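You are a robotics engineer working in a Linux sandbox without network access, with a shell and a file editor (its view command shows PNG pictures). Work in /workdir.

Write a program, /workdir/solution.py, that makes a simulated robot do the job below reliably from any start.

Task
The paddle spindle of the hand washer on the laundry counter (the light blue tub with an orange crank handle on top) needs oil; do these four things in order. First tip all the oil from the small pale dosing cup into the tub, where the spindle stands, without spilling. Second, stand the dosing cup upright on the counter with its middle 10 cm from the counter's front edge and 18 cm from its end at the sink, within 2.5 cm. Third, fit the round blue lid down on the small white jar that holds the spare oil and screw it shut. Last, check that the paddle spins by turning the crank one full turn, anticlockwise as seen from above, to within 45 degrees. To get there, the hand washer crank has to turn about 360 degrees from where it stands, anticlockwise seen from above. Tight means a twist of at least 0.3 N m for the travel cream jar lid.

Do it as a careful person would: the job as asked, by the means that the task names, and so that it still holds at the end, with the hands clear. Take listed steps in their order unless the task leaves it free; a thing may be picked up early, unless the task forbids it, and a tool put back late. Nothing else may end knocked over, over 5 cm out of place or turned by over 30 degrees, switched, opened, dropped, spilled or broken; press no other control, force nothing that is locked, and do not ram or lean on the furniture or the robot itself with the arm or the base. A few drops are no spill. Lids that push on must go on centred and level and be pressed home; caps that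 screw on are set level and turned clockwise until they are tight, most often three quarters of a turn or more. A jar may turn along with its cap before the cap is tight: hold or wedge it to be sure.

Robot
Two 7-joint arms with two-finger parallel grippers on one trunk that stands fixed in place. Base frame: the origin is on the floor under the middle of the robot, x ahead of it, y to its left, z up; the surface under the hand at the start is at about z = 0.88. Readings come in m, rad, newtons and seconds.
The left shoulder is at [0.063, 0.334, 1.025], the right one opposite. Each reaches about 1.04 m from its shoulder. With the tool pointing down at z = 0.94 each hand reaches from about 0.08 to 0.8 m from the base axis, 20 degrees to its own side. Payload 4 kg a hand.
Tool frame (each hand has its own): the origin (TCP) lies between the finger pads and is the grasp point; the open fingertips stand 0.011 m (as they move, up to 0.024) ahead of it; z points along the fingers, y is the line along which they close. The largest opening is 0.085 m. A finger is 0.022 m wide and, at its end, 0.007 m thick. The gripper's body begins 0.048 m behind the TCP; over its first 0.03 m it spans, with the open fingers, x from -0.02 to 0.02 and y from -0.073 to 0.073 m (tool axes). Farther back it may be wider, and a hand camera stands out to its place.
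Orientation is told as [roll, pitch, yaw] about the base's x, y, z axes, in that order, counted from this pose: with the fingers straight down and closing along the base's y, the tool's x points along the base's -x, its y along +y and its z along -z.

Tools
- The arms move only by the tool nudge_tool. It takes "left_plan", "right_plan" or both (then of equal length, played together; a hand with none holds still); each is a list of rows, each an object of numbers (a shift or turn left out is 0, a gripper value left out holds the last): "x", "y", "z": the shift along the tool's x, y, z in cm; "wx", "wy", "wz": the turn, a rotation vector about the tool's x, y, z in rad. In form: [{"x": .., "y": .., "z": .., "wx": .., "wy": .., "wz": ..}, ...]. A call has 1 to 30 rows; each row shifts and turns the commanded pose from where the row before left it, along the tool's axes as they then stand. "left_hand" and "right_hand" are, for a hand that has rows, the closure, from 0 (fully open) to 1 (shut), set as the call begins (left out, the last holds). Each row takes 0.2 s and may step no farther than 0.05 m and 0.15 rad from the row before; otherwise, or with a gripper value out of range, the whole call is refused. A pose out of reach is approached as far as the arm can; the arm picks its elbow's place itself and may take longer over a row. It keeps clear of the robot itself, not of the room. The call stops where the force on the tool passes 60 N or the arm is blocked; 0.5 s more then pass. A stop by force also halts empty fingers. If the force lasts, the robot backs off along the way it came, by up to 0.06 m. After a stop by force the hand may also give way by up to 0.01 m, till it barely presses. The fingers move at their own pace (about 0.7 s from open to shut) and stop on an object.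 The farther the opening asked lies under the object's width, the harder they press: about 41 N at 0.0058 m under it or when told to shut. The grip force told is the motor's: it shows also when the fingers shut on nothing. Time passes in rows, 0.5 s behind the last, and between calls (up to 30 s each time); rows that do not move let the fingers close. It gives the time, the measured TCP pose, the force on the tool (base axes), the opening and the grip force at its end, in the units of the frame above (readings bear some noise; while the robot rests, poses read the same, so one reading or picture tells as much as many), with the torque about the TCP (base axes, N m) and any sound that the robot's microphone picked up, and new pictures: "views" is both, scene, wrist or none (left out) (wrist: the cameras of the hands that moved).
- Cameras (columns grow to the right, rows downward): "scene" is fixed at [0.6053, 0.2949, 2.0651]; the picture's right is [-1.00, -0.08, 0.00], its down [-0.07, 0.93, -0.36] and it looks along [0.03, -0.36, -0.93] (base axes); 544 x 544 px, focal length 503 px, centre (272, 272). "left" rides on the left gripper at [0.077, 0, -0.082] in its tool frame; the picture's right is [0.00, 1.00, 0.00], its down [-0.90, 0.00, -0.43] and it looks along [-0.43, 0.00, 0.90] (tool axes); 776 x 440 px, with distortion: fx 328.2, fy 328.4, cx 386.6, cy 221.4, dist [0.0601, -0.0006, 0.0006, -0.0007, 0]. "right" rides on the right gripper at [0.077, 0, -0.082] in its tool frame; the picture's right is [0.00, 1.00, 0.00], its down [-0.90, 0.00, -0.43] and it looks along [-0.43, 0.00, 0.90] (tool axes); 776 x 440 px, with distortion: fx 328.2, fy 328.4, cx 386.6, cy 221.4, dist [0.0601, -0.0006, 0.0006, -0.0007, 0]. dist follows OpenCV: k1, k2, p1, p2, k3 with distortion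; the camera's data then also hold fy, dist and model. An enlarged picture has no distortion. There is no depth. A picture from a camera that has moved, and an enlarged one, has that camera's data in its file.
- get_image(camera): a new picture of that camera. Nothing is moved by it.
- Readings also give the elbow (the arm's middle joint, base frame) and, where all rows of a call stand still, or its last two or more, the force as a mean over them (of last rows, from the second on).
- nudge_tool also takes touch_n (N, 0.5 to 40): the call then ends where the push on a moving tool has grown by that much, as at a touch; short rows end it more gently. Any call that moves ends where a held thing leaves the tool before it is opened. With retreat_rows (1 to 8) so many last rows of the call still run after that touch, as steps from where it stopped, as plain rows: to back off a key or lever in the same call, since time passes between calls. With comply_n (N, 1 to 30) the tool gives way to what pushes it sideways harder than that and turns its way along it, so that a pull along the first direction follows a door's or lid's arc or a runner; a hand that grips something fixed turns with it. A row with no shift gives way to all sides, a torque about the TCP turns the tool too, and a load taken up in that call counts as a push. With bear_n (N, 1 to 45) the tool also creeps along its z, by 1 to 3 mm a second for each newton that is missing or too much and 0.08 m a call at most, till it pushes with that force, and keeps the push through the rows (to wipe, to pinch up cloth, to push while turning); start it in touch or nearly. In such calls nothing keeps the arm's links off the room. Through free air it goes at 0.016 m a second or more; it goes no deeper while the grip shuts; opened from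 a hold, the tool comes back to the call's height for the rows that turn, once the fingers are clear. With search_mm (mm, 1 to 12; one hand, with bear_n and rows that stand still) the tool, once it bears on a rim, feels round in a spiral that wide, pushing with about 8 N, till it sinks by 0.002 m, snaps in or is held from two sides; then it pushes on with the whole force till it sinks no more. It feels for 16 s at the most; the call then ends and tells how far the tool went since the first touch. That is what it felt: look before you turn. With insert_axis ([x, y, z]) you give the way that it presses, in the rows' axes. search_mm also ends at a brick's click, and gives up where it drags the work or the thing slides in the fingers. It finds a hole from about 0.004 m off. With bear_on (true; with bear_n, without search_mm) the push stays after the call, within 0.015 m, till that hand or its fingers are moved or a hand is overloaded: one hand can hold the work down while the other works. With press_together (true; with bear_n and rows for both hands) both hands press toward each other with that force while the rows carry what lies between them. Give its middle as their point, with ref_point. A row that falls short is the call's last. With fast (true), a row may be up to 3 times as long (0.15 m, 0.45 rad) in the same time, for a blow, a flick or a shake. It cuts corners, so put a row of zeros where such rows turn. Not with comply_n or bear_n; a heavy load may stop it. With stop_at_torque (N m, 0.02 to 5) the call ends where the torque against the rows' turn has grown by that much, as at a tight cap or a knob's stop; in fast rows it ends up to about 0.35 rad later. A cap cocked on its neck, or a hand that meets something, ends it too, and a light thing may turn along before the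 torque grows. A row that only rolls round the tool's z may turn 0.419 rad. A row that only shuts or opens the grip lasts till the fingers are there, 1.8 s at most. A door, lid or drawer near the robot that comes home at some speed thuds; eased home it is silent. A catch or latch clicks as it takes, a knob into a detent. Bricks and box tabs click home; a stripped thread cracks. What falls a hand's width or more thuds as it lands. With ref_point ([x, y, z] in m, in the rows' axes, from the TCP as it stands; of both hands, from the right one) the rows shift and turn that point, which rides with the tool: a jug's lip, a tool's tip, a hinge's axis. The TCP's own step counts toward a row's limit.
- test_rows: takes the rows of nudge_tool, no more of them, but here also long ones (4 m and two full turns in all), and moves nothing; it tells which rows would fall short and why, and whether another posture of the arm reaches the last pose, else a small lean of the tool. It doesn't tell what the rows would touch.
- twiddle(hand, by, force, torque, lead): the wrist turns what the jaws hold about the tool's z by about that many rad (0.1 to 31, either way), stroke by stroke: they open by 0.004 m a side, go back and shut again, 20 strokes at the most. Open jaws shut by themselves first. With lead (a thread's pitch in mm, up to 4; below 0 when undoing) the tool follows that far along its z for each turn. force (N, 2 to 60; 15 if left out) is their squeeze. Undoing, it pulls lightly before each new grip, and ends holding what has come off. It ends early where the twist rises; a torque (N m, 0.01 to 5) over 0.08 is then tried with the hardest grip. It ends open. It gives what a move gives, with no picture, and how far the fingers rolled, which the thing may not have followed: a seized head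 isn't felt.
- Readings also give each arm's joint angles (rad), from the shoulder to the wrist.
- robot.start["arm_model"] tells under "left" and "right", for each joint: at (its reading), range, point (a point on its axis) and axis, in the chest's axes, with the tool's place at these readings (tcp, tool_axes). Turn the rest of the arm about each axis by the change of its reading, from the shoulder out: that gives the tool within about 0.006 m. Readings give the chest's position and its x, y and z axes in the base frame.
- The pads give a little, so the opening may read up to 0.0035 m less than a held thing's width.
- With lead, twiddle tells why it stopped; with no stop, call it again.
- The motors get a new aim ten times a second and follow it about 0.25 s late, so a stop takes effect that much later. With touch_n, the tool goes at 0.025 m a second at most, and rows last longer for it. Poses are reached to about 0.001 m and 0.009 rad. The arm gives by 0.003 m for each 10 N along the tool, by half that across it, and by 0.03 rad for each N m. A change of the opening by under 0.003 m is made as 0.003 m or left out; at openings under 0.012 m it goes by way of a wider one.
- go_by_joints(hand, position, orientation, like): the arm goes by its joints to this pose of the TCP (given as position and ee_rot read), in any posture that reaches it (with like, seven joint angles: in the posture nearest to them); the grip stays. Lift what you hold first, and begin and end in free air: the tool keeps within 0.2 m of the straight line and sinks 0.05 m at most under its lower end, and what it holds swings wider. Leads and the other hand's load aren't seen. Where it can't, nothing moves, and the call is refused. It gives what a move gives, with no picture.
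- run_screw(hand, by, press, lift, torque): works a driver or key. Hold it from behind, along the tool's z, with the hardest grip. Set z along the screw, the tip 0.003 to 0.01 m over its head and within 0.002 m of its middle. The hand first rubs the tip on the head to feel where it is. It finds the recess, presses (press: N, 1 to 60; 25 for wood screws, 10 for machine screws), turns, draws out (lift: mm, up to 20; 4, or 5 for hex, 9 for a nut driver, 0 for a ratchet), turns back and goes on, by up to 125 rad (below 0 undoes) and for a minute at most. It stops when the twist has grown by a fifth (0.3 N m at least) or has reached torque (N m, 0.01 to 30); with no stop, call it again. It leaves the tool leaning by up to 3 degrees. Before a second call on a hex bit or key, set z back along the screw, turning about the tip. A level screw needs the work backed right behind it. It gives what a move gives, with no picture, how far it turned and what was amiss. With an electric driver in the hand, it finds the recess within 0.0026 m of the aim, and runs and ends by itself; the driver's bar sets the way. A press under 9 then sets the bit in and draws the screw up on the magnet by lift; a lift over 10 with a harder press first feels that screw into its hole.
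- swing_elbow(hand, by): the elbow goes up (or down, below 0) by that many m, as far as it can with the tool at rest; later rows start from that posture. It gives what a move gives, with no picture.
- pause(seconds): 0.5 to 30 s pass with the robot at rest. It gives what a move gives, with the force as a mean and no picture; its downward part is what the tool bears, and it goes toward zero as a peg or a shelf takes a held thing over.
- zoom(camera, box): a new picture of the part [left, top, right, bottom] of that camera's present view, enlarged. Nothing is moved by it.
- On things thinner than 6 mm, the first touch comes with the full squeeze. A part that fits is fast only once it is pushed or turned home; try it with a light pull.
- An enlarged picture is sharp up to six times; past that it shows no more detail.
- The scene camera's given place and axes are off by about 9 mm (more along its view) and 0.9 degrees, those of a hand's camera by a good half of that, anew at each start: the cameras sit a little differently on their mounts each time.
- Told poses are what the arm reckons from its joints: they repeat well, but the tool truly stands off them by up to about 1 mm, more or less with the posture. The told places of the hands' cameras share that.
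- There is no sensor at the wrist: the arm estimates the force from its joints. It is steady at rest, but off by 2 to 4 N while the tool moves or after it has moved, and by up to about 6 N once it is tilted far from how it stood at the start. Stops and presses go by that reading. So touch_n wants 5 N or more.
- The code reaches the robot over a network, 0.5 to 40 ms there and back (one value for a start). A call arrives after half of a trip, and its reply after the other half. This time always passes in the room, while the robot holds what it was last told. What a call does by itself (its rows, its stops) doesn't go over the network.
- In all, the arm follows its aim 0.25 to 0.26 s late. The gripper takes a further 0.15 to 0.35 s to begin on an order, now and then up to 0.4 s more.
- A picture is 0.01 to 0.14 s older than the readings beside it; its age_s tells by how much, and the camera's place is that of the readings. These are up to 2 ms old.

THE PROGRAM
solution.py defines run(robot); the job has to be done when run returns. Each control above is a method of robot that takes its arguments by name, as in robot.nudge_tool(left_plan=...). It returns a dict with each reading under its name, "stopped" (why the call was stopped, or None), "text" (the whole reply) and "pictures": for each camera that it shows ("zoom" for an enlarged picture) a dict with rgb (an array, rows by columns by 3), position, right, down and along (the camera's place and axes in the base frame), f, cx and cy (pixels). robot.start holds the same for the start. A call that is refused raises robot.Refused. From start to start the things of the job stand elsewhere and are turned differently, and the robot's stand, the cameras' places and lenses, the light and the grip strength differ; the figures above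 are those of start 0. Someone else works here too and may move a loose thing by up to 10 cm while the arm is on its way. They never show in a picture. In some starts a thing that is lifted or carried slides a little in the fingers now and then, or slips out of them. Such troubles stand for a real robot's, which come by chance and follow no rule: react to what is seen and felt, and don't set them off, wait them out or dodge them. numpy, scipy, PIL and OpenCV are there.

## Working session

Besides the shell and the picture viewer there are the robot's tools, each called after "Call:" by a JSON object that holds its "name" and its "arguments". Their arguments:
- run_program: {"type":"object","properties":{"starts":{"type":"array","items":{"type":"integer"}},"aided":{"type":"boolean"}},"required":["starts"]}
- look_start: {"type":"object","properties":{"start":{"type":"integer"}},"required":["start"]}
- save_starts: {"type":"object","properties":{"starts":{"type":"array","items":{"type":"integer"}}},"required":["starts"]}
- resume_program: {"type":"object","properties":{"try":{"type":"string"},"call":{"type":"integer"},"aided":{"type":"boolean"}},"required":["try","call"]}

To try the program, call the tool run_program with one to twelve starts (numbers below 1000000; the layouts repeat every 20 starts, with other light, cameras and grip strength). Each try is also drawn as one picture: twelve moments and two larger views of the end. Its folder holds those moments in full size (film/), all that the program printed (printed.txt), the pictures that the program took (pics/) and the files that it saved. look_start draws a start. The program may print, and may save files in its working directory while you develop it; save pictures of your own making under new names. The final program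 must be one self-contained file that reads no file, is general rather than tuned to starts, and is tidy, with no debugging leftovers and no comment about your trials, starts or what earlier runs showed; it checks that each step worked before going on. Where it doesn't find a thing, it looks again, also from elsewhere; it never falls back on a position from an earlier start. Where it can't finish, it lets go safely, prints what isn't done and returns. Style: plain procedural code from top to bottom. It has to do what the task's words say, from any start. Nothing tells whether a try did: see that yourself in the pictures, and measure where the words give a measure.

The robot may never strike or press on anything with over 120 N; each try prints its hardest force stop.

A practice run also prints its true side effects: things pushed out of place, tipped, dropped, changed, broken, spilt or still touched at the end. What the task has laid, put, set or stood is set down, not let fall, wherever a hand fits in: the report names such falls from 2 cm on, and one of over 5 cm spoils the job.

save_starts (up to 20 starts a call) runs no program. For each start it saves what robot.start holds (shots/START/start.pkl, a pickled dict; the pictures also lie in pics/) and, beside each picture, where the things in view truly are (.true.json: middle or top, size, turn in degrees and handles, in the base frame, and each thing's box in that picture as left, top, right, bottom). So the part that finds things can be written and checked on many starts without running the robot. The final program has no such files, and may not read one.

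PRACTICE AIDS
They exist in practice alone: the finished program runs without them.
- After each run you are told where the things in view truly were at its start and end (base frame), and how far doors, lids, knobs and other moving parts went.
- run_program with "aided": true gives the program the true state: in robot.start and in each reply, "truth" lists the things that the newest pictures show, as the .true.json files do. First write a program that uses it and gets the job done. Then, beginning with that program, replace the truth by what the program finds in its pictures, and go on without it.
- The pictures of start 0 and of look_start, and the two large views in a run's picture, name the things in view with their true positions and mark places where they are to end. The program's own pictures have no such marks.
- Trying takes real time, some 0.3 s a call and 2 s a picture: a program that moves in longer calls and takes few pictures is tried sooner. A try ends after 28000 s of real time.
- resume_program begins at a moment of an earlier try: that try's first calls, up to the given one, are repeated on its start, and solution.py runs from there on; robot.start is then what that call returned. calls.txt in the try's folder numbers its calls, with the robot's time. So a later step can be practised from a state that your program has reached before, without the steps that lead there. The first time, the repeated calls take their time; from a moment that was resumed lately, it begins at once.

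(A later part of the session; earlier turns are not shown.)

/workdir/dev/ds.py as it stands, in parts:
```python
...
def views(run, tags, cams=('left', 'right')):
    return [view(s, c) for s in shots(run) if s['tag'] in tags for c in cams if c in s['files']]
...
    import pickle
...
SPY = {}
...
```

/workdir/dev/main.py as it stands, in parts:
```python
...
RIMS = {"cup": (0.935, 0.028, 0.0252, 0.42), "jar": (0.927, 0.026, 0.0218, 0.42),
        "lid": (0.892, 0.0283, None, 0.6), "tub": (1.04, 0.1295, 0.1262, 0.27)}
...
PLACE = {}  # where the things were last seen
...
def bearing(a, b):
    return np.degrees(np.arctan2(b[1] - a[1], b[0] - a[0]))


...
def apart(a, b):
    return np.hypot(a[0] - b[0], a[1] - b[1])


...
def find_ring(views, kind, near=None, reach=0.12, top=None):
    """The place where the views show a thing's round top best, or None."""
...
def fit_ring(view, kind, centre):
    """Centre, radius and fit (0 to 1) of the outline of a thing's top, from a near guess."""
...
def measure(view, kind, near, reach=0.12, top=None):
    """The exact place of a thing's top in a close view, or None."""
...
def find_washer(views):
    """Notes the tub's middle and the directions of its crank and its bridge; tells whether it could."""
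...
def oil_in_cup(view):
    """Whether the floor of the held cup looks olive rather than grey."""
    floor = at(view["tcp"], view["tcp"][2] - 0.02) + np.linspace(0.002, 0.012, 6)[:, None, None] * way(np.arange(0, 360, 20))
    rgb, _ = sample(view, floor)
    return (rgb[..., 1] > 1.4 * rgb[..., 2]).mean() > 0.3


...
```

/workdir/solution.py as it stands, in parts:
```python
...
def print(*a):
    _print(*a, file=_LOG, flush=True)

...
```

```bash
        if r.get("pictures"):
            _TRUTH.write(_json.dumps(dict(tag=tag, time=r.get("time"), truth=r.get("truth"), cams={k: list(map(float, v["position"])) for k, v in r["pictures"].items()},
                hands={h: [r[h + "_position"], r[h + "_ee_rot"], r[h + "_width"]] for h in ("left", "right")})) + "\n"); _TRUTH.flush()
    def __getattr__(self, name):
        def call(**kw):
            r = getattr(self._r, name)(**kw); self.n += 1; tag = _where()
            ex = " | ".join(l for l in r["text"].split("\n") if not l.startswith(("time", "left_", "right_", "chest")) and "joints allow" not in l)
            opts = {k: (len(v) if k.endswith("plan") else np.round(v, 3).tolist() if not isinstance(v, str) else v) for k, v in kw.items()}
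            for h in ("left", "right"):
                if h + "_plan" in kw or name != "nudge_tool":
                    _log(self.n, tag, h[0], f"t{r['time']}", r[h + "_position"], "q7", round(r[h + "_joint angles"][6], 2), "F", r[h + "_ft_force"], "M", r[h + "_moment"], "w", r[h + "_width"], r[h + "_finger_force"], str(opts).replace("'", "").replace("_plan", ""), ex[:160])
            self._rec(r, tag.split(":")[0])
            return r
        return call
_NAME = {"cup": "dosing cup", "jar": "travel cream jar", "lid": "travel cream jar lid", "tub": "hand washer crank"}
def _err(kind, p):
    t = _T.get(_NAME.get(kind))
    return "" if t is None or p is None else "ERR " + str(np.round((p[:2] - t.get("pivot", t["centre"])[:2]) * 1000, 1))
def _spy(name, fmt):
    f = globals()[name]
    def g(*a, **k):
        t0 = _time.time(); r = f(*a, **k); _log("  >", name, fmt(a, r), f"{_time.time() - t0:.1f}s"); return r
    globals()[name] = g
_spy("find_ring", lambda a, r: f"{a[1]} {r} {_err(a[1], r)}")
_spy("fit_ring", lambda a, r: f"{a[1]} {r[0]} r {r[1]:.4f} fit {r[2]:.2f} {_err(a[1], r[0])}")
_spy("calibrate", lambda a, r: f"{r} {MOUNT}")
_spy("tie_points", lambda a, r: len(r))
_spy("held_lid", lambda a, r: r)
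_spy("oil_in_cup", lambda a, r: r)
_spy("free_grip", lambda a, r: f"{r[0]:.0f} off {r[0] - bearing(SHOULDER[a[0]], a[1]):.0f} lean {r[1]} clear {clearance(HAND, a[1], aim(*r, a[3]), a[4]):.3f}")
_spy("plan_pour", lambda a, r: [round(float(p[2]), 2) for p, _ in r[::2]])
def _washer(a, r):
    k = _T.get("hand washer crank")
    return f"{r} crank {PLACE.get('crank')} bridge {PLACE.get('bridge')} " + (f"TRUE {bearing(k['pivot'], k['handles'][0]) % 360:.0f} {(_T['hand washer']['yaw'] + 90) % 360}" if k else "")
_spy("find_washer", _washer)
_spy("find_counter", lambda a, r: f"{r} {PLACE.get('corner')} {PLACE.get('inward')} " + (f"TRUE {np.array(_T['laundry counter']['top'][:2]) - [.148, .75]}" if "laundry counter" in _T else ""))
_run = run
def run(robot):
    robot = _Robot(robot)
    (experiment if "experiment" in globals() else _run)(robot)
EOF
cat > ds.py <<'EOF'
import os, glob, numpy as np, cv2
from data import pic, shots
import main
from main import *
np.set_printoptions(precision=4, suppress=True, linewidth=200)
NAME = {'cup': 'dosing cup', 'jar': 'travel cream jar', 'lid': 'travel cream jar lid', 'tub': 'hand washer crank'}
def runs(pat): return sorted(glob.glob('/workdir/runs/' + pat))
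def view(s, cam):
    v = pic(s['files'][cam]); p, e, w = s['hands'][cam]
    v.update(hand=cam, tcp=np.array(p), axes=np.column_stack([v['right'], v['down'], v['along']]), rgb=v['rgb'].astype('f4'), tag=s['tag'], truth=s['truth'], hands=s['hands'])
    return v
def views(run, tags, cams=('left', 'right')):
    return [view(s, c) for s in shots(run) if s['tag'] in tags for c in cams if c in s['files']]
SURVEY_TAGS = ('start', 'sA', 'sB', 'sC', 'sD', 'corner', 'survey')
def setup(run):
    import pickle
    PLACE.clear(); vs = views(run, SURVEY_TAGS); f = run + '/mount.pkl'
    if os.path.exists(f): MOUNT.update(pickle.load(open(f, 'rb'))); return vs
    for v in vs[:2]: MOUNT[v['hand']] = np.r_[(v['position'] - v['tcp']) @ v['axes'], 0, 0, 0]
    calibrate(vs); pickle.dump(dict(MOUNT), open(f, 'wb')); return vs
def true(v, kind):
    t = v['truth'][NAME[kind]]; return at(t.get('pivot', t['centre']), RIMS[kind][0])
def tile(ims, cols, out='/tmp/m.png'):
    h = max(i.shape[0] for i in ims); w = max(i.shape[1] for i in ims)
    M = np.zeros((-(-len(ims) // cols) * h, cols * w, 3), 'u1')
    for k, i in enumerate(ims):
        if i.ndim == 2: i = np.dstack([i] * 3)
        M[k // cols * h:k // cols * h + i.shape[0], k % cols * w:k % cols * w + i.shape[1]] = np.clip(i, 0, 255)
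    cv2.imwrite(out, M[..., ::-1])
# spy on the ring score
import re
_src = open('/workdir/dev/main.py').read()
SPY = {}
def _patch(name, old, new):
    body = re.search(r'^def %s\(.*?(?=^def |^# ---)' % name, _src, re.S | re.M).group(0)
    assert old in body, old
    main.SPY = SPY; exec(body.replace(old, new), main.__dict__); globals()[name] = main.__dict__[name]
_patch('find_ring', "    return points[best] if", "    SPY['score'] = score[best]; SPY['next'] = score[np.linalg.norm(points - points[best], axis=2) > .04].max(initial=0); SPY['best'] = points[best]\n    return points[best] if")
_patch('find_washer', "    if orange.max() <", "    SPY['ow'] = orange.max(), white.max(), np.roll(white, -white.argmax())[30:-30].max()\n    if orange.max() <")
_patch('find_counter', "    if min(front_strength", "    SPY['fe'] = front_strength, end_strength\n    if min(front_strength")
EOF
cat > t2.py <<'EOF'
from ds import *
import sys, time
for run in runs(sys.argv[1]):
    t0 = time.time(); vs = setup(run); t1 = time.time(); s = ''; T = vs[-1]['truth']
    for kind in ('cup', 'jar', 'lid'):
        PLACE[kind] = find_ring(vs, kind)
        s += f" {kind} {SPY['score']:.2f}/{SPY['next']:.2f} e{apart(SPY['best'], true(vs[-1], kind)) * 1000:.0f}"
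    ok = find_washer(vs); k = T['hand washer crank']; wrap = lambda a: (a + 180) % 360 - 180
    s += f" | tub {SPY['score']:.2f}/{SPY['next']:.2f} e{apart(SPY['best'], true(vs[-1], 'tub')) * 1000:.0f} {np.round(SPY['ow'], 2)}"
    if ok: s += f" {wrap(PLACE['crank'] - bearing(k['pivot'], k['handles'][0])):.0f} {wrap(PLACE['bridge'] - T['hand washer']['yaw'] - 90):.0f}"
    ok = find_counter(vs); s += f" | counter {np.round(SPY['fe'], 2)}"
    if ok:
        goal = PLACE["corner"] + 0.10 * way(PLACE["inward"]) + 0.18 * way(PLACE["inward"] + 90)
        s += f" {np.round((goal[:2] - np.array(T['laundry counter']['top'][:2]) + [.048, .57]) * 1000, 1)} {PLACE['inward']}"
    print(run.split('/')[-1], s, f'{t1 - t0:.0f}+{time.time() - t1:.0f}s')
EOF
python t2.py '00[78]_*'
```

```text
007_start17  cup 0.59/0.30 e1 jar 0.72/0.24 e1 lid 0.89/0.38 e2 | tub 0.53/0.14 e0 [0.88 0.34 0.02] 0 -2 | counter [0.98 0.68] [-0.  2.] 0.0 1+2s
007_start2  cup 0.66/0.33 e2 jar 0.70/0.20 e2 lid 0.89/0.39 e0 | tub 0.53/0.15 e1 [ 0.92  0.55 -0.06] -1 0 | counter [0.96 0.65] [-2.  2.] 0.0 1+2s
007_start8  cup 0.65/0.38 e4 jar 0.64/0.22 e1 lid 0.88/0.45 e0 | tub 0.51/0.13 e1 [ 0.89  0.72 -0.05] -1 4 | counter [0.92 0.68] [-3.8  1.6] -0.5 1+2s
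008_start1  cup 0.66/0.29 e1 jar 0.62/0.18 e1 lid 0.87/0.38 e0 | tub 0.48/0.15 e3 [ 0.84  0.49 -0.27] 1 -3 | counter [0.97 0.67] [-2.  2.] 0.0 1+2s
008_start10  cup 0.69/0.29 e1 jar 0.63/0.19 e4 lid 0.88/0.40 e0 | tub 0.49/0.13 e0 [0.75 2.14 0.25] 0 0 | counter [0.94 0.71] [-2.2  1.1] -0.5 1+2s
008_start15  cup 0.68/0.27 e1 jar 0.66/0.21 e2 lid 0.89/0.41 e2 | tub 0.45/0.13 e1 [ 0.77  1.3  -0.04] 1 -3 | counter [0.92 0.75] [0. 0.] 0.0 1+2s
008_start3  cup 0.59/0.31 e1 jar 0.69/0.21 e2 lid 0.88/0.40 e0 | tub 0.47/0.13 e2 [0.77 2.94 0.22] -2 0 | counter [0.9  0.66] [0. 2.] 0.0 1+2s
008_start4  cup 0.61/0.30 e0 jar 0.66/0.20 e2 lid 0.86/0.40 e0 | tub 0.50/0.12 e2 [0.77 0.42 0.24] 0 -1 | counter [0.92 0.68] [-0.  2.] 0.0 1+2s
008_start5  cup 0.69/0.32 e2 jar 0.71/0.21 e1 lid 0.87/0.39 e2 | tub 0.57/0.13 e3 [0.81 0.67 0.05] -1 3 | counter [0.92 0.73] [-2.  2.] 0.0 1+2s
008_start6  cup 0.70/0.32 e1 jar 0.74/0.20 e1 lid 0.87/0.43 e0 | tub 0.50/0.15 e1 [0.72 0.61 0.06] 5 -3 | counter [0.83 0.7 ] [-0.  2.] 0.0 1+2s
008_start7  cup 0.61/0.30 e1 jar 0.61/0.20 e0 lid 0.89/0.42 e0 | tub 0.51/0.13 e2 [0.82 0.34 0.15] -2 3 | counter [0.96 0.68] [ 0. -0.] 0.0 1+2s
008_start9  cup 0.61/0.29 e4 jar 0.71/0.21 e2 lid 0.86/0.45 e2 | tub 0.50/0.12 e1 [0.74 2.71 0.22] 1 -2 | counter [0.95 0.65] [ 0. -0.] 0.0 1+2s
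```

```bash
cd /workdir/dev; cat > t3.py <<'EOF'
from ds import *
import sys, collections
res = collections.defaultdict(list)
for run in runs('00[78]_*'):
    setup(run); n = run.split('start')[1]
    for tag, cam, kind, top, reach in (('cup high', 'left', 'cup', None, .12), ('cup at', 'left', 'cup', None, .01), ('cup set', 'left', 'cup', None, .12), ('lid high', 'left', 'lid', None, .12), ('lid at', 'left', 'lid', None, .01), ('jar look', 'left', 'jar', None, .12), ('jar look', 'left', 'cup', None, .12), ('cup high', 'left', 'jar', None, .12), ('lid seen', 'left', 'lid', .932, .02), ('jar done', 'right', 'lid', .931, .02)):
        for v in views(run, (tag,), (cam,))[:1]:
            c = true(v, 'jar' if tag == 'jar look' else 'cup' if tag.startswith('cup') else kind)
            r = measure(v, kind, c, reach, top); p, rr, fit = fit_ring(v, kind, SPY['best'])
            res[tag, kind].append(f"{SPY['score']:.2f},{fit:.2f},{(rr - RIMS[kind][1]) * 1000:+.1f}" + ('X' if r is None else f",e{apart(r, c) * 1000:.0f}"))
    for tag in ('over tub', 'back'):
        for v in views(run, (tag,)):
            res[tag, 'oil'].append(str(oil_in_cup(v))[0])
            r = find_ring([v], 'tub', true(v, 'tub')); res[tag, 'tub'].append(f"{SPY['score']:.2f},e{apart(SPY['best'], true(v, 'tub')) * 1000:.0f}")
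    for tag in ('tub look', 'end'):
        for v in views(run, (tag,)):
            ok = find_washer([v]); k = v['truth']['hand washer crank']; wrap = lambda a: (a + 180) % 360 - 180
            res[tag, 'washer'].append(f"{SPY['score']:.2f},e{apart(SPY['best'], true(v, 'tub')) * 1000:.0f},{SPY['ow'][0]:.2f},{SPY['ow'][1]:.2f}" + (f",{wrap(PLACE['crank'] - bearing(k['pivot'], k['handles'][0])):.0f},{wrap(PLACE['bridge'] - v['truth']['hand washer']['yaw'] - 90):.0f}" if ok else 'X'))
for k, v in res.items(): print(k, ' '.join(v))
EOF
python t3.py; cat main.py wrap.py > ../solution.py
```

```text
('cup high', 'cup') 0.79,0.91,-0.0,e2 0.80,0.91,+0.1,e0 0.82,0.78,+0.0,e3 0.76,0.72,+0.0,e0 0.76,0.75,-0.2,e0 0.79,0.91,+0.2,e0 0.75,0.82,+0.0,e1 0.77,0.89,-0.0,e1 0.77,0.89,-0.2,e1 0.79,0.91,+0.2,e1 0.69,0.90,-0.0,e1 0.78,0.73,+0.3,e5
('cup at', 'cup') 0.71,0.54,-0.2,e2 0.65,0.31,-0.1,e1 0.67,0.30,+0.8,e3 0.62,0.31,-0.1,e0 0.57,0.31,-0.4,e0 0.65,0.32,-0.0,e1 0.61,0.49,-0.3,e1 0.63,0.42,-0.2,e1 0.68,0.56,-0.3,e0 0.73,0.76,+0.2,e1 0.64,0.75,-0.4,e1 0.69,0.34,+0.3,e5
('cup set', 'cup') 0.79,0.93,-0.1,e2 0.79,0.93,+0.0,e1 0.37,0.20,-0.2X 0.79,0.71,-0.0,e0 0.74,0.72,-0.1,e1 0.58,0.62,+2.0,e4 0.79,0.93,-0.0,e1 0.77,0.91,-0.1,e0 0.76,0.92,-0.2,e0 0.78,0.92,+0.3,e1 0.74,0.91,-0.2,e0 0.55,0.41,+2.0,e9
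('lid high', 'lid') 0.88,0.91,-0.0,e2 0.88,0.91,+0.1,e1 0.89,0.92,+0.1,e0 0.89,0.92,+0.0,e0 0.88,0.92,-0.0,e0 0.89,0.91,-0.1,e1 0.89,0.91,-0.0,e1 0.88,0.92,-0.0,e1 0.88,0.90,-0.0,e1 0.88,0.90,+0.0,e1 0.88,0.89,+0.0,e0 0.89,0.91,+0.2,e2
('jar look', 'jar') 0.85,0.85,+0.3,e3 0.86,0.85,+0.4,e2 0.82,0.77,+0.4,e2 0.82,0.86,-0.1,e2 0.78,0.84,-0.2,e1 0.67,0.67,-0.7,e2 0.84,0.89,+0.0,e1 0.82,0.88,-0.1,e1 0.83,0.89,-0.1,e2 0.86,0.80,+0.5,e2 0.80,0.75,+0.0,e2 0.86,0.89,+0.2,e1
('jar look', 'cup') 0.32,0.86,-3.0X 0.32,0.86,-3.0X 0.30,0.78,-3.0X 0.33,0.17,-1.0X 0.31,0.09,+1.9X 0.33,0.04,+6.7X 0.30,0.90,-3.5X 0.35,0.07,+1.8X 0.29,0.10,-2.5X 0.32,0.82,-3.1X 0.29,0.76,-3.5X 0.30,0.89,-3.3X
('cup high', 'jar') 0.54,0.24,-0.8,e6 0.69,0.53,-1.1,e115 0.52,0.25,-0.1,e3 0.54,0.28,+1.1,e2 0.50,0.24,+0.4,e3 0.56,0.91,+3.3X 0.54,0.23,-0.8,e4 0.55,0.20,+0.1X 0.52,0.89,+2.9X 0.55,0.91,+3.3X 0.52,0.90,+3.0X 0.41,0.27,-0.2X
('lid seen', 'lid') 0.88,0.46,+0.1,e3 0.88,0.51,-0.0,e2 0.57,0.10,+1.4X 0.89,0.38,+0.6,e2 0.88,0.40,+0.4,e2 0.89,0.35,+0.5,e1 0.89,0.44,+0.3,e2 0.89,0.40,+0.3,e2 0.88,0.38,+0.5,e2 0.89,0.38,+0.6,e2 0.88,0.41,+0.5,e2 0.89,0.47,+0.4,e2
('jar done', 'lid') 0.89,0.80,+0.0,e1 0.89,0.76,-0.3,e0 0.00,0.00,+0.0X 0.89,0.68,-0.3,e2 0.89,0.77,-0.4,e2 0.89,0.73,-0.2,e1 0.89,0.72,-0.2,e2 0.89,0.79,-0.1,e1 0.89,0.77,-0.1,e1 0.87,0.77,-0.4,e1 0.89,0.78,+0.4,e5 0.89,0.73,-0.1,e0
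('over tub', 'oil') T T T T T T T T T T T T
('over tub', 'tub') 0.27,e3 0.41,e1 0.34,e1 0.39,e1 0.37,e1 0.40,e4 0.46,e3 0.40,e1 0.40,e4 0.35,e1 0.33,e1 0.43,e3
('back', 'oil') F F F F F F F F F F F F
('back', 'tub') 0.34,e4 0.37,e123 0.39,e1 0.38,e65 0.38,e4 0.37,e4 0.36,e3 0.40,e4 0.38,e4 0.43,e1 0.35,e4 0.38,e3
('tub look', 'washer') 0.49,e0,0.76,0.31,-1,0 0.47,e1,0.76,0.41,-0,0 0.47,e3,0.77,0.46,2,0 0.39,e2,0.76,0.42,-2,1 0.40,e0,0.73,0.57,0,0 0.48,e2,0.68,0.15X 0.41,e2,0.74,0.48,-2,1 0.52,e1,0.75,0.30,0,-1 0.44,e2,0.77,0.62,1,1 0.48,e1,0.76,0.43,0,0 0.44,e1,0.79,0.51,2,0 0.44,e1,0.73,0.42,0,0
('end', 'washer') 0.48,e1,0.77,0.34,-1,0 0.49,e2,0.77,0.43,1,-1 0.47,e4,0.77,0.46,3,0 0.43,e4,0.76,0.43,1,0 0.42,e3,0.73,0.54,-3,2 0.48,e1,0.74,0.21,1,1 0.40,e2,0.74,0.52,-2,2 0.52,e1,0.75,0.35,-1,0 0.46,e2,0.79,0.60,2,0 0.50,e1,0.76,0.45,-1,-1 0.42,e2,0.79,0.51,3,0 0.47,e1,0.74,0.47,1,-1
('lid at', 'lid') 0.84,0.86,-0.3,e1 0.84,0.84,-0.3,e1 0.84,0.87,-0.5,e1 0.85,0.89,-0.3,e1 0.83,0.81,-0.3,e1 0.85,0.84,-0.1,e1 0.86,0.84,+0.1,e1 0.85,0.83,-0.3,e1 0.87,0.85,+0.0,e2
```

Call:
{"name": "run_program", "arguments": {"starts": [11,12], "aided": true}}

```text
start 11: the program ran to its end; ended at 91 s after 42 calls; force stops 0; side effects: none; picture: runs/018_start11/film.png
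truly, at the start (base frame, m): dosing cup middle [0.354, 0.142, 0.908], turned 63.0 degrees; hand washer middle [0.666, -0.234, 0.98], turned -178.0 degrees; laundry counter top [0.428, 0.38, 0.88], turned -90.0 degrees; travel cream jar middle [0.328, 0.29, 0.903], turned 89.0 degrees; hand washer crank middle [0.665, -0.207, 1.028], turned to -0.0 degrees (shut 0.0, open 360.0); blue sock middle [0.428, 0.085, 0.883], its own corners [[0.478, 0.161, 0.883], [0.419, 0.184, 0.883], [0.35, 0.018, 0.883], [0.406, -0.029, 0.883]], 100% lying open; scouring sponge middle [0.4, -0.32, 0.896]; red sock middle [0.536, 0.304, 0.883], its own corners [[0.557, 0.392, 0.883], [0.494, 0.394, 0.883], [0.486, 0.214, 0.883], [0.555, 0.189, 0.883]], 100% lying open
truly, at the end (base frame, m): dosing cup middle [0.379, -0.189, 0.908], turned -14.0 degrees; hand washer middle [0.666, -0.234, 0.98], turned -178.0 degrees; laundry counter top [0.428, 0.38, 0.88], turned -90.0 degrees; travel cream jar middle [0.328, 0.29, 0.903], turned 89.0 degrees; hand washer crank middle [0.665, -0.207, 1.028], turned to 0.0 degrees (shut 0.0, open 360.0); travel cream jar lid middle [0.58, 0.06, 0.886], turned 90.0 degrees; mould remover spray middle [0.83, 0.0, 1.015], turned -180.0 degrees; blue sock middle [0.428, 0.085, 0.883], its own corners [[0.478, 0.161, 0.883], [0.419, 0.184, 0.883], [0.35, 0.018, 0.883], [0.406, -0.029, 0.883]], 100% lying open; laundry soap bar middle [0.66, 0.17, 0.893], turned 90.0 degrees; scrubbing brush middle [0.78, 0.167, 0.922], turned 95.0 degrees; scouring sponge middle [0.4, -0.32, 0.896]; red sock middle [0.536, 0.304, 0.883], its own corners [[0.557, 0.392, 0.883], [0.494, 0.394, 0.883], [0.486, 0.214, 0.883], [0.555, 0.189, 0.883]], 100% lying open
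truly, parts that move: hand washer crank turns from 0 (shut) to 360 (open) degrees: -0 at the start, -0 to -0 on the way, 0 at the end; right laundry counter door turns from 0 (shut) to 100 (open) degrees: 0 at the start, 0 to 0 on the way, 0 at the end
Done: pour the oil into the tub.
Done: stand the cup at its place.
Stopped: the left arm doesn't reach [0.59 0.02 0.99]. Not done: screw the lid on the jar; turn the crank once.

start 12: the program ran to its end; ended at 232 s after 102 calls; force stops 0; side effects: none; picture: runs/018_start12/film.png
truly, at the start (base frame, m): dosing cup middle [0.461, 0.0, 0.908], turned -19.0 degrees; hand washer middle [0.736, -0.179, 0.98], turned -150.0 degrees; laundry counter top [0.478, 0.43, 0.88], turned -90.0 degrees; travel cream jar middle [0.386, 0.382, 0.903], turned 107.0 degrees; hand washer crank middle [0.723, -0.156, 1.028], turned to -0.0 degrees (shut 0.0, open 360.0); blue sock middle [0.478, 0.135, 0.883], its own corners [[0.527, 0.211, 0.883], [0.469, 0.234, 0.883], [0.4, 0.068, 0.883], [0.456, 0.023, 0.881]], 100% lying open; scouring sponge middle [0.45, -0.27, 0.896]
truly, at the end (base frame, m): dosing cup middle [0.43, -0.138, 0.908], turned -33.0 degrees; hand washer middle [0.731, -0.176, 0.98], turned -149.0 degrees; laundry counter top [0.478, 0.43, 0.88], turned -90.0 degrees; travel cream jar middle [0.387, 0.383, 0.903], turned 87.0 degrees; hand washer crank middle [0.718, -0.153, 1.028], turned to 357.7 degrees (shut 0.0, open 360.0); travel cream jar lid middle [0.387, 0.383, 0.924], turned -170.0 degrees; green flannel middle [0.487, 0.603, 0.883], its own corners [[0.624, 0.461, 0.886], [0.631, 0.721, 0.888], [0.367, 0.735, 0.883], [0.359, 0.475, 0.883]], 100% lying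 open; red sock middle [0.586, 0.354, 0.883], its own corners [[0.607, 0.442, 0.883], [0.544, 0.444, 0.883], [0.536, 0.265, 0.883], [0.605, 0.239, 0.883]], 100% lying open; mould remover spray trigger middle [0.917, 0.05, 1.105], turned to -0.0 degrees (shut 0.0, open 20.0); canvas shoe middle [0.75, 0.53, 0.943], turned 98.0 degrees; blue sock middle [0.478, 0.135, 0.883], its own corners [[0.527, 0.211, 0.883], [0.469, 0.234, 0.883], [0.4, 0.068, 0.883], [0.456, 0.021, 0.883]], 100% lying open
truly, parts that move: hand washer crank turns from 0 (shut) to 360 (open) degrees: -0 at the start, -0.1 to 357.7 on the way, 357.7 at the end; tap spout turns from 0 (shut) to 60 (open) degrees: 0 at the start, 0 to 0 on the way, 0 at the end; top middle laundry counter drawer slides from 0 (shut) to 380 (open) mm: 0 at the start, 0 to 0 on the way, 0 at the end; mould remover spray trigger turns from 0 (shut) to 20 (open) degrees: -0 at the start, -0 to -0 on the way, -0 at the end; hot tap turns from 0 (shut) to 85 (open) degrees: 0 at the start, 0 to 0 on the way, 0 at the end
Done: pour the oil into the tub.
Done: stand the cup at its place.
Done: screw the lid on the jar.
Done: turn the crank once.
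```

```bash
cd /workdir; tail -14 runs/018_start11/log.txt | cut -c1-330; echo; grep -v "^[0-9]* survey" runs/018_start12/log.txt | grep -v "^[0-9]* turn_crank" | sed -e 's/M \[[^]]*\]//' | cut -c1-175 | sed -n 8,200p
```

```text
32 set_down:568 l t77.3 [0.3796, -0.1903, 0.9012] q7 2.38 F [-4.0, 0.6, 3.2] M [0.34, -0.2, 0.56] w 0.0847 0.0 {left: 1, left_hand: 0.0} 
33 set_down:570 l t79.0 [0.3681, -0.1706, 0.9996] q7 2.27 F [-2.7, -0.1, 0.9] M [0.22, -0.05, 0.38] w 0.0847 0.1 {left: 6} 
34 stand_cup:608 l t79.7 [0.3681, -0.1705, 1.0] q7 2.27 F [-2.7, -0.3, 1.5] M [0.28, -0.03, 0.38] w 0.0847 0.0 {left: 1, views: wrist} 
  > find_ring cup [ 0.38  -0.189  0.935] ERR [1. 0.] 0.0s
  > fit_ring cup [ 0.3795 -0.1895  0.935 ] r 0.0280 fit 0.92 ERR [ 0.5 -0.5] 0.0s
35 pick_up:539 l t80.5 [0.3681, -0.1705, 0.9999] q7 2.27 F [-2.8, -0.2, 1.5] M [0.27, -0.03, 0.39] w 0.0847 0.0 {left: 1, left_hand: 0.0} 
  > free_grip -28 off 0 lean 0 clear 0.106 0.0s
36 pick_up:542 l t85.4 [0.561, 0.0001, 1.0399] q7 1.11 F [-1.3, 0.1, 2.2] M [-0.16, -0.14, 0.08] w 0.0847 0.0 {left: 26} left hand out of reach, approached as far as the arm can: row 22 (row 22: joint 3, 5 at its end (1 is at the shoulder); short by 0.007 m and 0.07 rad)
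37 pick_up:542 l t86.3 [0.5685, 0.0063, 1.0238] q7 1.05 F [-0.4, -1.1, 1.7] M [-0.03, -0.11, 0.09] w 0.0847 0.1 {left: 3} left hand out of reach, approached as far as the arm can: row 2 (row 2: joint 3, 5 at its end (1 is at the shoulder); short by 0.019 m and 0.14 rad)
38 pick_up:542 l t87.0 [0.5716, 0.0097, 1.0155] q7 1.0 F [-1.3, -1.0, 0.4] M [-0.03, -0.15, 0.04] w 0.0847 0.1 {left: 2} left hand out of reach, approached as far as the arm can: row 1 (row 1: joint 3, 5 at its end (1 is at the shoulder); short by 0.01 m and 0.087 rad)
39 let_go:743 l t87.7 [0.5718, 0.0099, 1.0156] q7 1.0 F [-1.1, -0.8, 0.6] M [-0.06, -0.15, 0.04] w 0.0847 0.1 {left: 1, left_hand: 0.0} 
40 let_go:745 l t89.8 [0.5709, 0.0102, 1.1582] q7 1.06 F [-0.6, -1.2, 0.2] M [0.21, -0.13, 0.04] w 0.0847 0.0 {left: 11} left hand out of reach, approached as far as the arm can: row 8 (row 8: joint 3, 5, 6 at its end (1 is at the shoulder); short by 0.007 m and 0.0 rad)
41 let_go:743 r t90.5 [0.3606, -0.4993, 1.2502] q7 0.74 F [5.3, 2.7, -0.1] M [-0.29, 0.2, 0.43] w 0.0851 0.1 {right: 1, right_hand: 0.0} 
42 let_go:745 r t91.2 [0.3606, -0.4992, 1.2502] q7 0.74 F [5.3, 2.7, -0.1] M [-0.29, 0.2, 0.44] w 0.0851 0.2 {right: 1} 

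  > find_counter True [ 0.33  -0.318  0.   ] 0.0 TRUE [ 0.33 -0.32] 0.5s
12 pick_up:539 l t22.7 [0.3799, 0.3402, 1.1996] q7 -0.16 F [-1.6, 1.1, 0.3]  w 0.0852 0.0 {left: 1, left_hand: 0.0} 
  > free_grip -40 off 0 lean 55 clear 0.123 0.0s
13 pick_up:542 l t26.7 [0.4409, 0.015, 0.9988] q7 -0.27 F [-1.2, 2.3, 0.0]  w 0.0852 0.1 {left: 15} 
14 pick_up:543 l t27.5 [0.4411, 0.0149, 0.9992] q7 -0.27 F [-1.0, 2.3, 0.2]  w 0.0852 0.1 {left: 1, views: wrist} 
  > find_ring cup [0.461 0.    0.935] ERR [0. 0.] 0.1s
  > fit_ring cup [0.4612 0.0001 0.935 ] r 0.0280 fit 0.78 ERR [0.2 0.1] 0.0s
15 pick_up:546 l t28.5 [0.4618, -0.0001, 0.9641] q7 -0.34 F [-1.4, 2.4, -0.2]  w 0.0852 0.1 {left: 2} 
16 pick_up:547 l t29.2 [0.4615, -0.0, 0.9642] q7 -0.34 F [-1.3, 2.5, -0.1]  w 0.0852 0.0 {left: 1, left_hand: 0.0} 
17 pick_up:548 l t31.9 [0.4616, 0.0006, 0.9109] q7 -0.33 F [-1.2, 1.7, 0.1]  w 0.0852 0.1 {left: 11, touch_n: 10} 
18 pick_up:549 l t32.7 [0.4615, 0.0004, 0.9107] q7 -0.33 F [-1.4, 1.5, 0.1]  w 0.0852 0.0 {left: 1, views: wrist} 
  > find_ring cup [0.4622 0.0001 0.935 ] ERR [1.2 0.1] 0.0s
  > fit_ring cup [0.4613 0.0003 0.935 ] r 0.0277 fit 0.61 ERR [0.3 0.3] 0.0s
19 pick_up:550 l t34.8 [0.4616, 0.0005, 0.9109] q7 -0.33 F [-1.2, 1.6, -0.1]  w 0.0532 35.1 {left: 1, left_hand: 1.0} 
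20 pick_up:552 l t35.9 [0.4615, 0.0003, 0.9302] q7 -0.33 F [-1.7, 1.9, -1.5]  w 0.0532 35.7 {left: 3} 
   MOVED dosing cup [0.461, 0.0, 0.908] -> [0.461, 0.0, 0.927] 1
  > plan_pour [1.12, 1.12, 1.11, 1.13, 1.13, 1.15] 0.3s
21 pour_oil:580 l t44.9 [0.6671, -0.2275, 1.1996] q7 -0.79 F [-2.5, 3.4, -0.9]  w 0.0532 35.7 {left: 25} 
   MOVED dosing cup [0.461, 0.0, 0.927] -> [0.667, -0.227, 1.197] 1
22 pour_oil:581 l t45.7 [0.6671, -0.2274, 1.1994] q7 -0.8 F [-2.1, 3.6, -0.2]  w 0.0532 35.8 {left: 1, right: 1, views: wrist} 
22 pour_oil:581 r t45.7 [0.3598, -0.5009, 1.2486] q7 0.62 F [3.0, 0.6, -1.3]  w 0.0852 0.1 {left: 1, right: 1, views: wrist} 
  > find_ring tub [ 0.7285 -0.1735  1.04  ] ERR [-3.5 -0.5] 0.0s
23 pour_oil:587 l t47.2 [0.668, -0.2269, 1.1147] q7 -1.02 F [-0.6, 2.8, 0.7]  w 0.0532 35.3 {left: 5} 
   MOVED dosing cup [0.667, -0.227, 1.197] -> [0.668, -0.227, 1.112] 1
24 pour_oil:588 l t53.8 [0.6839, -0.233, 1.127] q7 -3.05 F [-2.1, 2.2, 0.2]  w 0.0532 35.4 {left: 30} 
   MOVED dosing cup [0.668, -0.227, 1.112] -> [0.684, -0.236, 1.127] 76
25 pour_oil:588 l t58.3 [0.6804, -0.2082, 1.1449] q7 -3.02 F [-2.0, 3.1, -0.3]  w 0.0532 35.4 {left: 20} 
   MOVED dosing cup [0.684, -0.236, 1.127] -> [0.681, -0.211, 1.147] 126
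26 pour_oil:589 l t62.9 [0.6803, -0.2082, 1.1451] q7 -3.02 F [-1.9, 3.2, -0.4]  w 0.0532 36.0 {seconds: 4} 
26 pour_oil:589 r t62.9 [0.3598, -0.5009, 1.2486] q7 0.62 F [2.9, 0.6, -1.6]  w 0.0852 0.0 {seconds: 4} 
27 pour_oil:590 l t68.3 [0.6681, -0.2267, 1.1999] q7 -0.65 F [-2.2, 1.5, -0.4]  w 0.0532 36.1 {left: 24} 
   MOVED dosing cup [0.681, -0.211, 1.147] -> [0.668, -0.227, 1.197] 1
28 pour_oil:591 l t69.1 [0.6678, -0.2267, 1.1998] q7 -0.65 F [-1.6, 2.2, 0.4]  w 0.0532 36.1 {left: 1, views: wrist} 
  > oil_in_cup False 0.0s
  > free_grip -52 off 0 lean 55 clear 0.129 0.0s
29 set_down:565 l t72.7 [0.4306, -0.1378, 0.929] q7 -0.18 F [-2.1, 1.9, 0.8]  w 0.0532 35.4 {left: 15} 
   MOVED dosing cup [0.667, -0.227, 1.197] -> [0.43, -0.138, 0.926] 1
30 set_down:566 l t75.9 [0.4305, -0.1381, 0.9109] q7 -0.18 F [-1.2, 1.5, 1.2]  w 0.0532 35.8 {left: 18, touch_n: 5} stopped in row 14 (left hand): the force on the tool change
   MOVED dosing cup [0.43, -0.138, 0.926] -> [0.43, -0.138, 0.908] 1
31 set_down:568 l t77.3 [0.4303, -0.1379, 0.9105] q7 -0.18 F [-1.5, 2.1, 0.9]  w 0.0852 0.0 {left: 1, left_hand: 0.0} 
32 set_down:570 l t79.0 [0.416, -0.1194, 1.0004] q7 -0.18 F [-1.0, 1.1, -1.2]  w 0.0852 0.0 {left: 6} 
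33 stand_cup:608 l t79.8 [0.4162, -0.1197, 1.0001] q7 -0.18 F [-0.9, 1.1, -1.2]  w 0.0852 0.0 {left: 1, views: wrist} 
  > find_ring cup [ 0.43  -0.138  0.935] ERR [0. 0.] 0.0s
  > fit_ring cup [ 0.4302 -0.138   0.935 ] r 0.0280 fit 0.86 ERR [ 0.2 -0. ] 0.0s
34 pick_up:539 l t80.5 [0.4162, -0.1197, 1.0] q7 -0.18 F [-0.9, 1.1, -1.2]  w 0.0852 0.0 {left: 1, left_hand: 0.0} 
  > free_grip -22 off 0 lean 0 clear 0.106 0.0s
35 pick_up:542 l t86.4 [0.6373, 0.0712, 0.991] q7 -1.9 F [-1.7, 0.2, -0.3]  w 0.0852 0.2 {left: 26} 
36 pick_up:543 l t87.2 [0.6372, 0.0711, 0.991] q7 -1.9 F [-1.8, 0.4, -0.3]  w 0.0852 0.0 {left: 1, views: wrist} 
  > find_ring lid [0.6297 0.1097 0.892 ] ERR [-0.3 -0.3] 0.0s
  > fit_ring lid [0.6296 0.1101 0.892 ] r 0.0282 fit 0.92 ERR [-0.4  0.1] 0.0s
37 pick_up:546 l t88.2 [0.6301, 0.1094, 0.9226] q7 -1.73 F [-2.8, -0.4, 1.4]  w 0.0852 0.1 {left: 2} 
38 pick_up:547 l t89.3 [0.6301, 0.1098, 0.9224] q7 -1.73 F [-2.0, -0.1, 0.6]  w 0.0752 0.0 {left: 1, left_hand: 0.118} 
39 pick_up:548 l t90.8 [0.6296, 0.1102, 0.9012] q7 -1.71 F [-1.7, 1.6, 0.6]  w 0.0752 0.0 {left: 5, touch_n: 10} 
40 pick_up:549 l t91.6 [0.6296, 0.1104, 0.9014] q7 -1.71 F [-1.8, 1.6, 0.7]  w 0.0752 0.1 {left: 1, views: wrist} 
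  > find_ring lid [0.6293 0.1108 0.892 ] ERR [-0.7  0.8] 0.0s
  > fit_ring lid [0.6298 0.1111 0.892 ] r 0.0279 fit 0.79 ERR [-0.2  1.1] 0.0s
41 pick_up:550 l t93.3 [0.6297, 0.1103, 0.9017] q7 -1.71 F [-1.9, 1.6, 0.7]  w 0.0584 36.8 {left: 1, left_hand: 1.0} 
42 pick_up:552 l t94.5 [0.6298, 0.1099, 0.9218] q7 -1.73 F [-0.7, 1.5, -1.7]  w 0.0584 36.4 {left: 3} 
   MOVED travel cream jar lid [0.63, 0.11, 0.886] -> [0.63, 0.11, 0.906] 0
43 start_lid:625 l t97.8 [0.4276, 0.3378, 0.9783] q7 -1.62 F [-2.0, -0.5, -0.4]  w 0.0584 36.8 {left: 14} 
   MOVED travel cream jar lid [0.63, 0.11, 0.906] -> [0.428, 0.338, 0.963] 1
44 start_lid:626 l t98.6 [0.4279, 0.3376, 0.9782] q7 -1.62 F [-2.0, -0.6, -0.4]  w 0.0584 37.1 {left: 1, views: wrist} 
  > find_ring jar [0.386 0.382 0.927] ERR [0. 0.] 0.0s
  > fit_ring jar [0.3856 0.3823 0.927 ] r 0.0260 fit 0.73 ERR [-0.4  0.3] 0.0s
  > fit_ring lid [0.4282 0.3376 0.9682] r 0.0281 fit 0.69 ERR [0.2 0.6] 0.0s
  > held_lid [ 0.0006 -0.0003 -0.0106] 0.0s
45 start_lid:636 l t100.4 [0.385, 0.3825, 0.9557] q7 -1.49 F [-1.6, 0.9, 0.7]  w 0.0584 37.0 {left: 6} 
   MOVED travel cream jar lid [0.428, 0.337, 0.963] -> [0.385, 0.382, 0.94] 0
46 start_lid:637 l t103.8 [0.3856, 0.3824, 0.9433] q7 -1.46 F [-2.4, -0.2, 2.1]  w 0.0584 36.6 {left: 21, touch_n: 6} stopped in row 14 (left hand): the force on the tool chan
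   MOVED travel cream jar lid [0.385, 0.382, 0.94] -> [0.386, 0.382, 0.928] 0
47 start_lid:639 l t105.1 [0.3858, 0.3825, 0.943] q7 -1.46 F [-3.8, -2.0, 20.4]  w 0.0584 37.0 {left: 4, bear_n: 20} 
48 start_lid:641 l t108.2 [0.3864, 0.3827, 0.9421] q7 -0.49 F [-3.1, 0.2, 18.2]  w 0.0584 36.8 {left: 13, bear_n: 20, stop_at_torque: 0.6, ref_point: [-0.001, 0.0, 0.011]} 
49 start_lid:641 l t111.4 [0.3872, 0.3826, 0.9413] q7 0.65 F [-4.9, 1.4, 20.4]  w 0.0584 36.6 {left: 13, bear_n: 20, stop_at_torque: 0.6, ref_point: [-0.001, 0.0, 0.011]} 
50 start_lid:641 l t114.5 [0.3871, 0.3818, 0.9403] q7 1.86 F [-4.2, 1.4, 18.2]  w 0.0584 37.1 {left: 13, bear_n: 20, stop_at_torque: 0.6, ref_point: [-0.001, 0.0, 0.011]} 
51 start_lid:643 l t116.1 [0.3869, 0.3816, 0.9404] q7 1.86 F [-1.4, 0.8, 0.1]  w 0.0804 0.1 {left: 1, left_hand: 0.059} 
52 start_lid:644 l t117.3 [0.3856, 0.381, 0.9934] q7 1.8 F [-0.6, -1.1, 0.0]  w 0.0804 0.0 {left: 3} 
53 start_lid:644 l t118.0 [0.3868, 0.381, 0.9991] q7 1.8 F [-2.9, -0.8, -1.2]  w 0.0804 0.1 {left: 1} 
54 start_lid:646 l t120.1 [0.3513, 0.4036, 1.0201] q7 0.81 F [-1.8, 1.4, 0.0]  w 0.08 0.0 {left: 8} 
55 start_lid:647 l t120.9 [0.3515, 0.4034, 1.02] q7 0.82 F [-1.9, 1.0, -0.1]  w 0.0804 0.1 {left: 1, views: wrist} 
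  > find_ring lid [0.3873 0.382  0.932 ] ERR [0.3 0. ] 0.0s
  > fit_ring lid [0.3872 0.3816 0.932 ] r 0.0281 fit 0.89 ERR [ 0.2 -0.4] 0.0s
  > free_grip 66 off 0 lean 62 clear 0.232 0.0s
56 tighten_lid:662 l t125.0 [0.4196, 0.4637, 1.0413] q7 -0.57 F [-2.5, -0.1, -1.1]  w 0.0804 0.1 {left: 18} 
57 tighten_lid:663 r t127.3 [0.3803, -0.1993, 1.22] q7 0.18 F [1.0, -1.1, -0.7]  w 0.0852 0.1 {right: 8} 
58 tighten_lid:664 r t132.5 [0.3614, 0.3293, 0.9244] q7 0.47 F [2.1, 1.1, -1.7]  w 0.0852 0.0 {right: 23} 
59 tighten_lid:665 r t134.0 [0.3841, 0.3739, 0.9016] q7 0.49 F [2.3, 1.2, -0.6]  w 0.0852 0.0 {right: 4} 
60 tighten_lid:666 r t135.8 [0.3841, 0.3738, 0.9019] q7 0.49 F [2.5, 1.1, -0.6]  w 0.0556 36.5 {right: 1, right_hand: 1.0} 
61 tighten_lid:668 l t138.3 [0.3872, 0.3907, 0.9408] q7 -0.45 F [-1.4, 1.0, 0.7]  w 0.0804 0.0 {left: 10} 
62 tighten_lid:671 l t140.4 [0.3872, 0.3909, 0.9411] q7 -0.46 F [-1.3, 1.1, 0.9]  w 0.058 36.4 {left: 1, left_hand: 1.0} 
63 tighten_lid:674 l t148.1 [0.3949, 0.3874, 0.9408] q7 0.06 F [1.8, 0.6, 0.1]  w 0.058 36.5 {left: 30, stop_at_torque: 0.8} 
64 tighten_lid:675 l t149.4 [0.394, 0.3874, 0.941] q7 0.06 F [-2.1, -0.9, 0.8]  w 0.0748 0.1 {left: 1, left_hand: 0.118} 
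65 tighten_lid:678 l t152.2 [0.3866, 0.39, 0.9411] q7 -0.46 F [-1.0, 1.5, -0.9]  w 0.0748 0.1 {left: 11} 
66 tighten_lid:671 l t154.0 [0.3869, 0.3902, 0.9415] q7 -0.45 F [-0.7, 1.3, -0.1]  w 0.0572 36.4 {left: 1, left_hand: 1.0} 
67 tighten_lid:674 l t156.0 [0.3874, 0.3905, 0.9412] q7 -0.4 F [-1.3, 1.2, -0.4]  w 0.0572 36.8 {left: 30, stop_at_torque: 0.8} stopped in row 5 (left hand): the torque grew b
68 tighten_lid:675 l t157.2 [0.3874, 0.3905, 0.9412] q7 -0.4 F [-1.1, 1.2, -0.4]  w 0.0752 0.0 {left: 1, left_hand: 0.118} 
69 tighten_lid:679 l t158.3 [0.3873, 0.3906, 0.9412] q7 -0.4 F [-1.0, 1.2, -0.4]  w 0.08 0.0 {left: 1, left_hand: 0.059} 
70 tighten_lid:681 l t160.2 [0.4195, 0.4636, 1.1413] q7 -0.67 F [-1.4, 0.6, -0.7]  w 0.08 0.1 {left: 7} 
71 tighten_lid:682 r t161.4 [0.3827, 0.3741, 0.9029] q7 0.5 F [1.8, 1.4, -0.5]  w 0.0848 0.0 {right: 1, right_hand: 0.0} 
72 tighten_lid:683 r t162.7 [0.363, 0.329, 1.0021] q7 0.49 F [2.4, 1.0, -1.0]  w 0.0848 0.0 {right: 4} 
73 tighten_lid:686 r t163.5 [0.3635, 0.3291, 1.0023] q7 0.49 F [1.9, 1.4, -1.0]  w 0.0848 0.1 {right: 1, views: wrist} 
  > find_ring lid [0.3859 0.3833 0.931 ] ERR [-1.1  0.3] 0.0s
  > fit_ring lid [0.386  0.3833 0.931 ] r 0.0280 fit 0.72 ERR [-1.   0.3] 0.0s
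76 look_at_washer:504 r t171.7 [0.6569, -0.1862, 1.2993] q7 0.13 F [0.7, -1.0, 0.7]  w 0.06 0.1 {right: 18} 
77 look_at_washer:505 r t172.4 [0.6569, -0.1865, 1.2994] q7 0.13 F [0.7, -1.0, 0.7]  w 0.06 0.0 {right: 1, views: wrist} 
  > find_ring tub [ 0.732 -0.17   1.04 ] ERR [0. 3.] 0.1s
  > find_washer True crank 119.0 bridge 298.0 TRUE 119 300.0 0.1s
101 look_at_washer:504 r t231.1 [0.6622, -0.1826, 1.2998] q7 0.15 F [1.6, -2.4, -0.2]  w 0.0604 0.0 {right: 7} 
102 look_at_washer:505 r t231.8 [0.6625, -0.1828, 1.2994] q7 0.15 F [1.8, -2.3, -0.3]  w 0.0604 0.0 {right: 1, views: wrist} 
  > find_ring tub [ 0.729 -0.17   1.04 ] ERR [2. 0.] 0.0s
  > find_washer True crank 120.0 bridge 300.0 TRUE 119 301.0 0.0s
```

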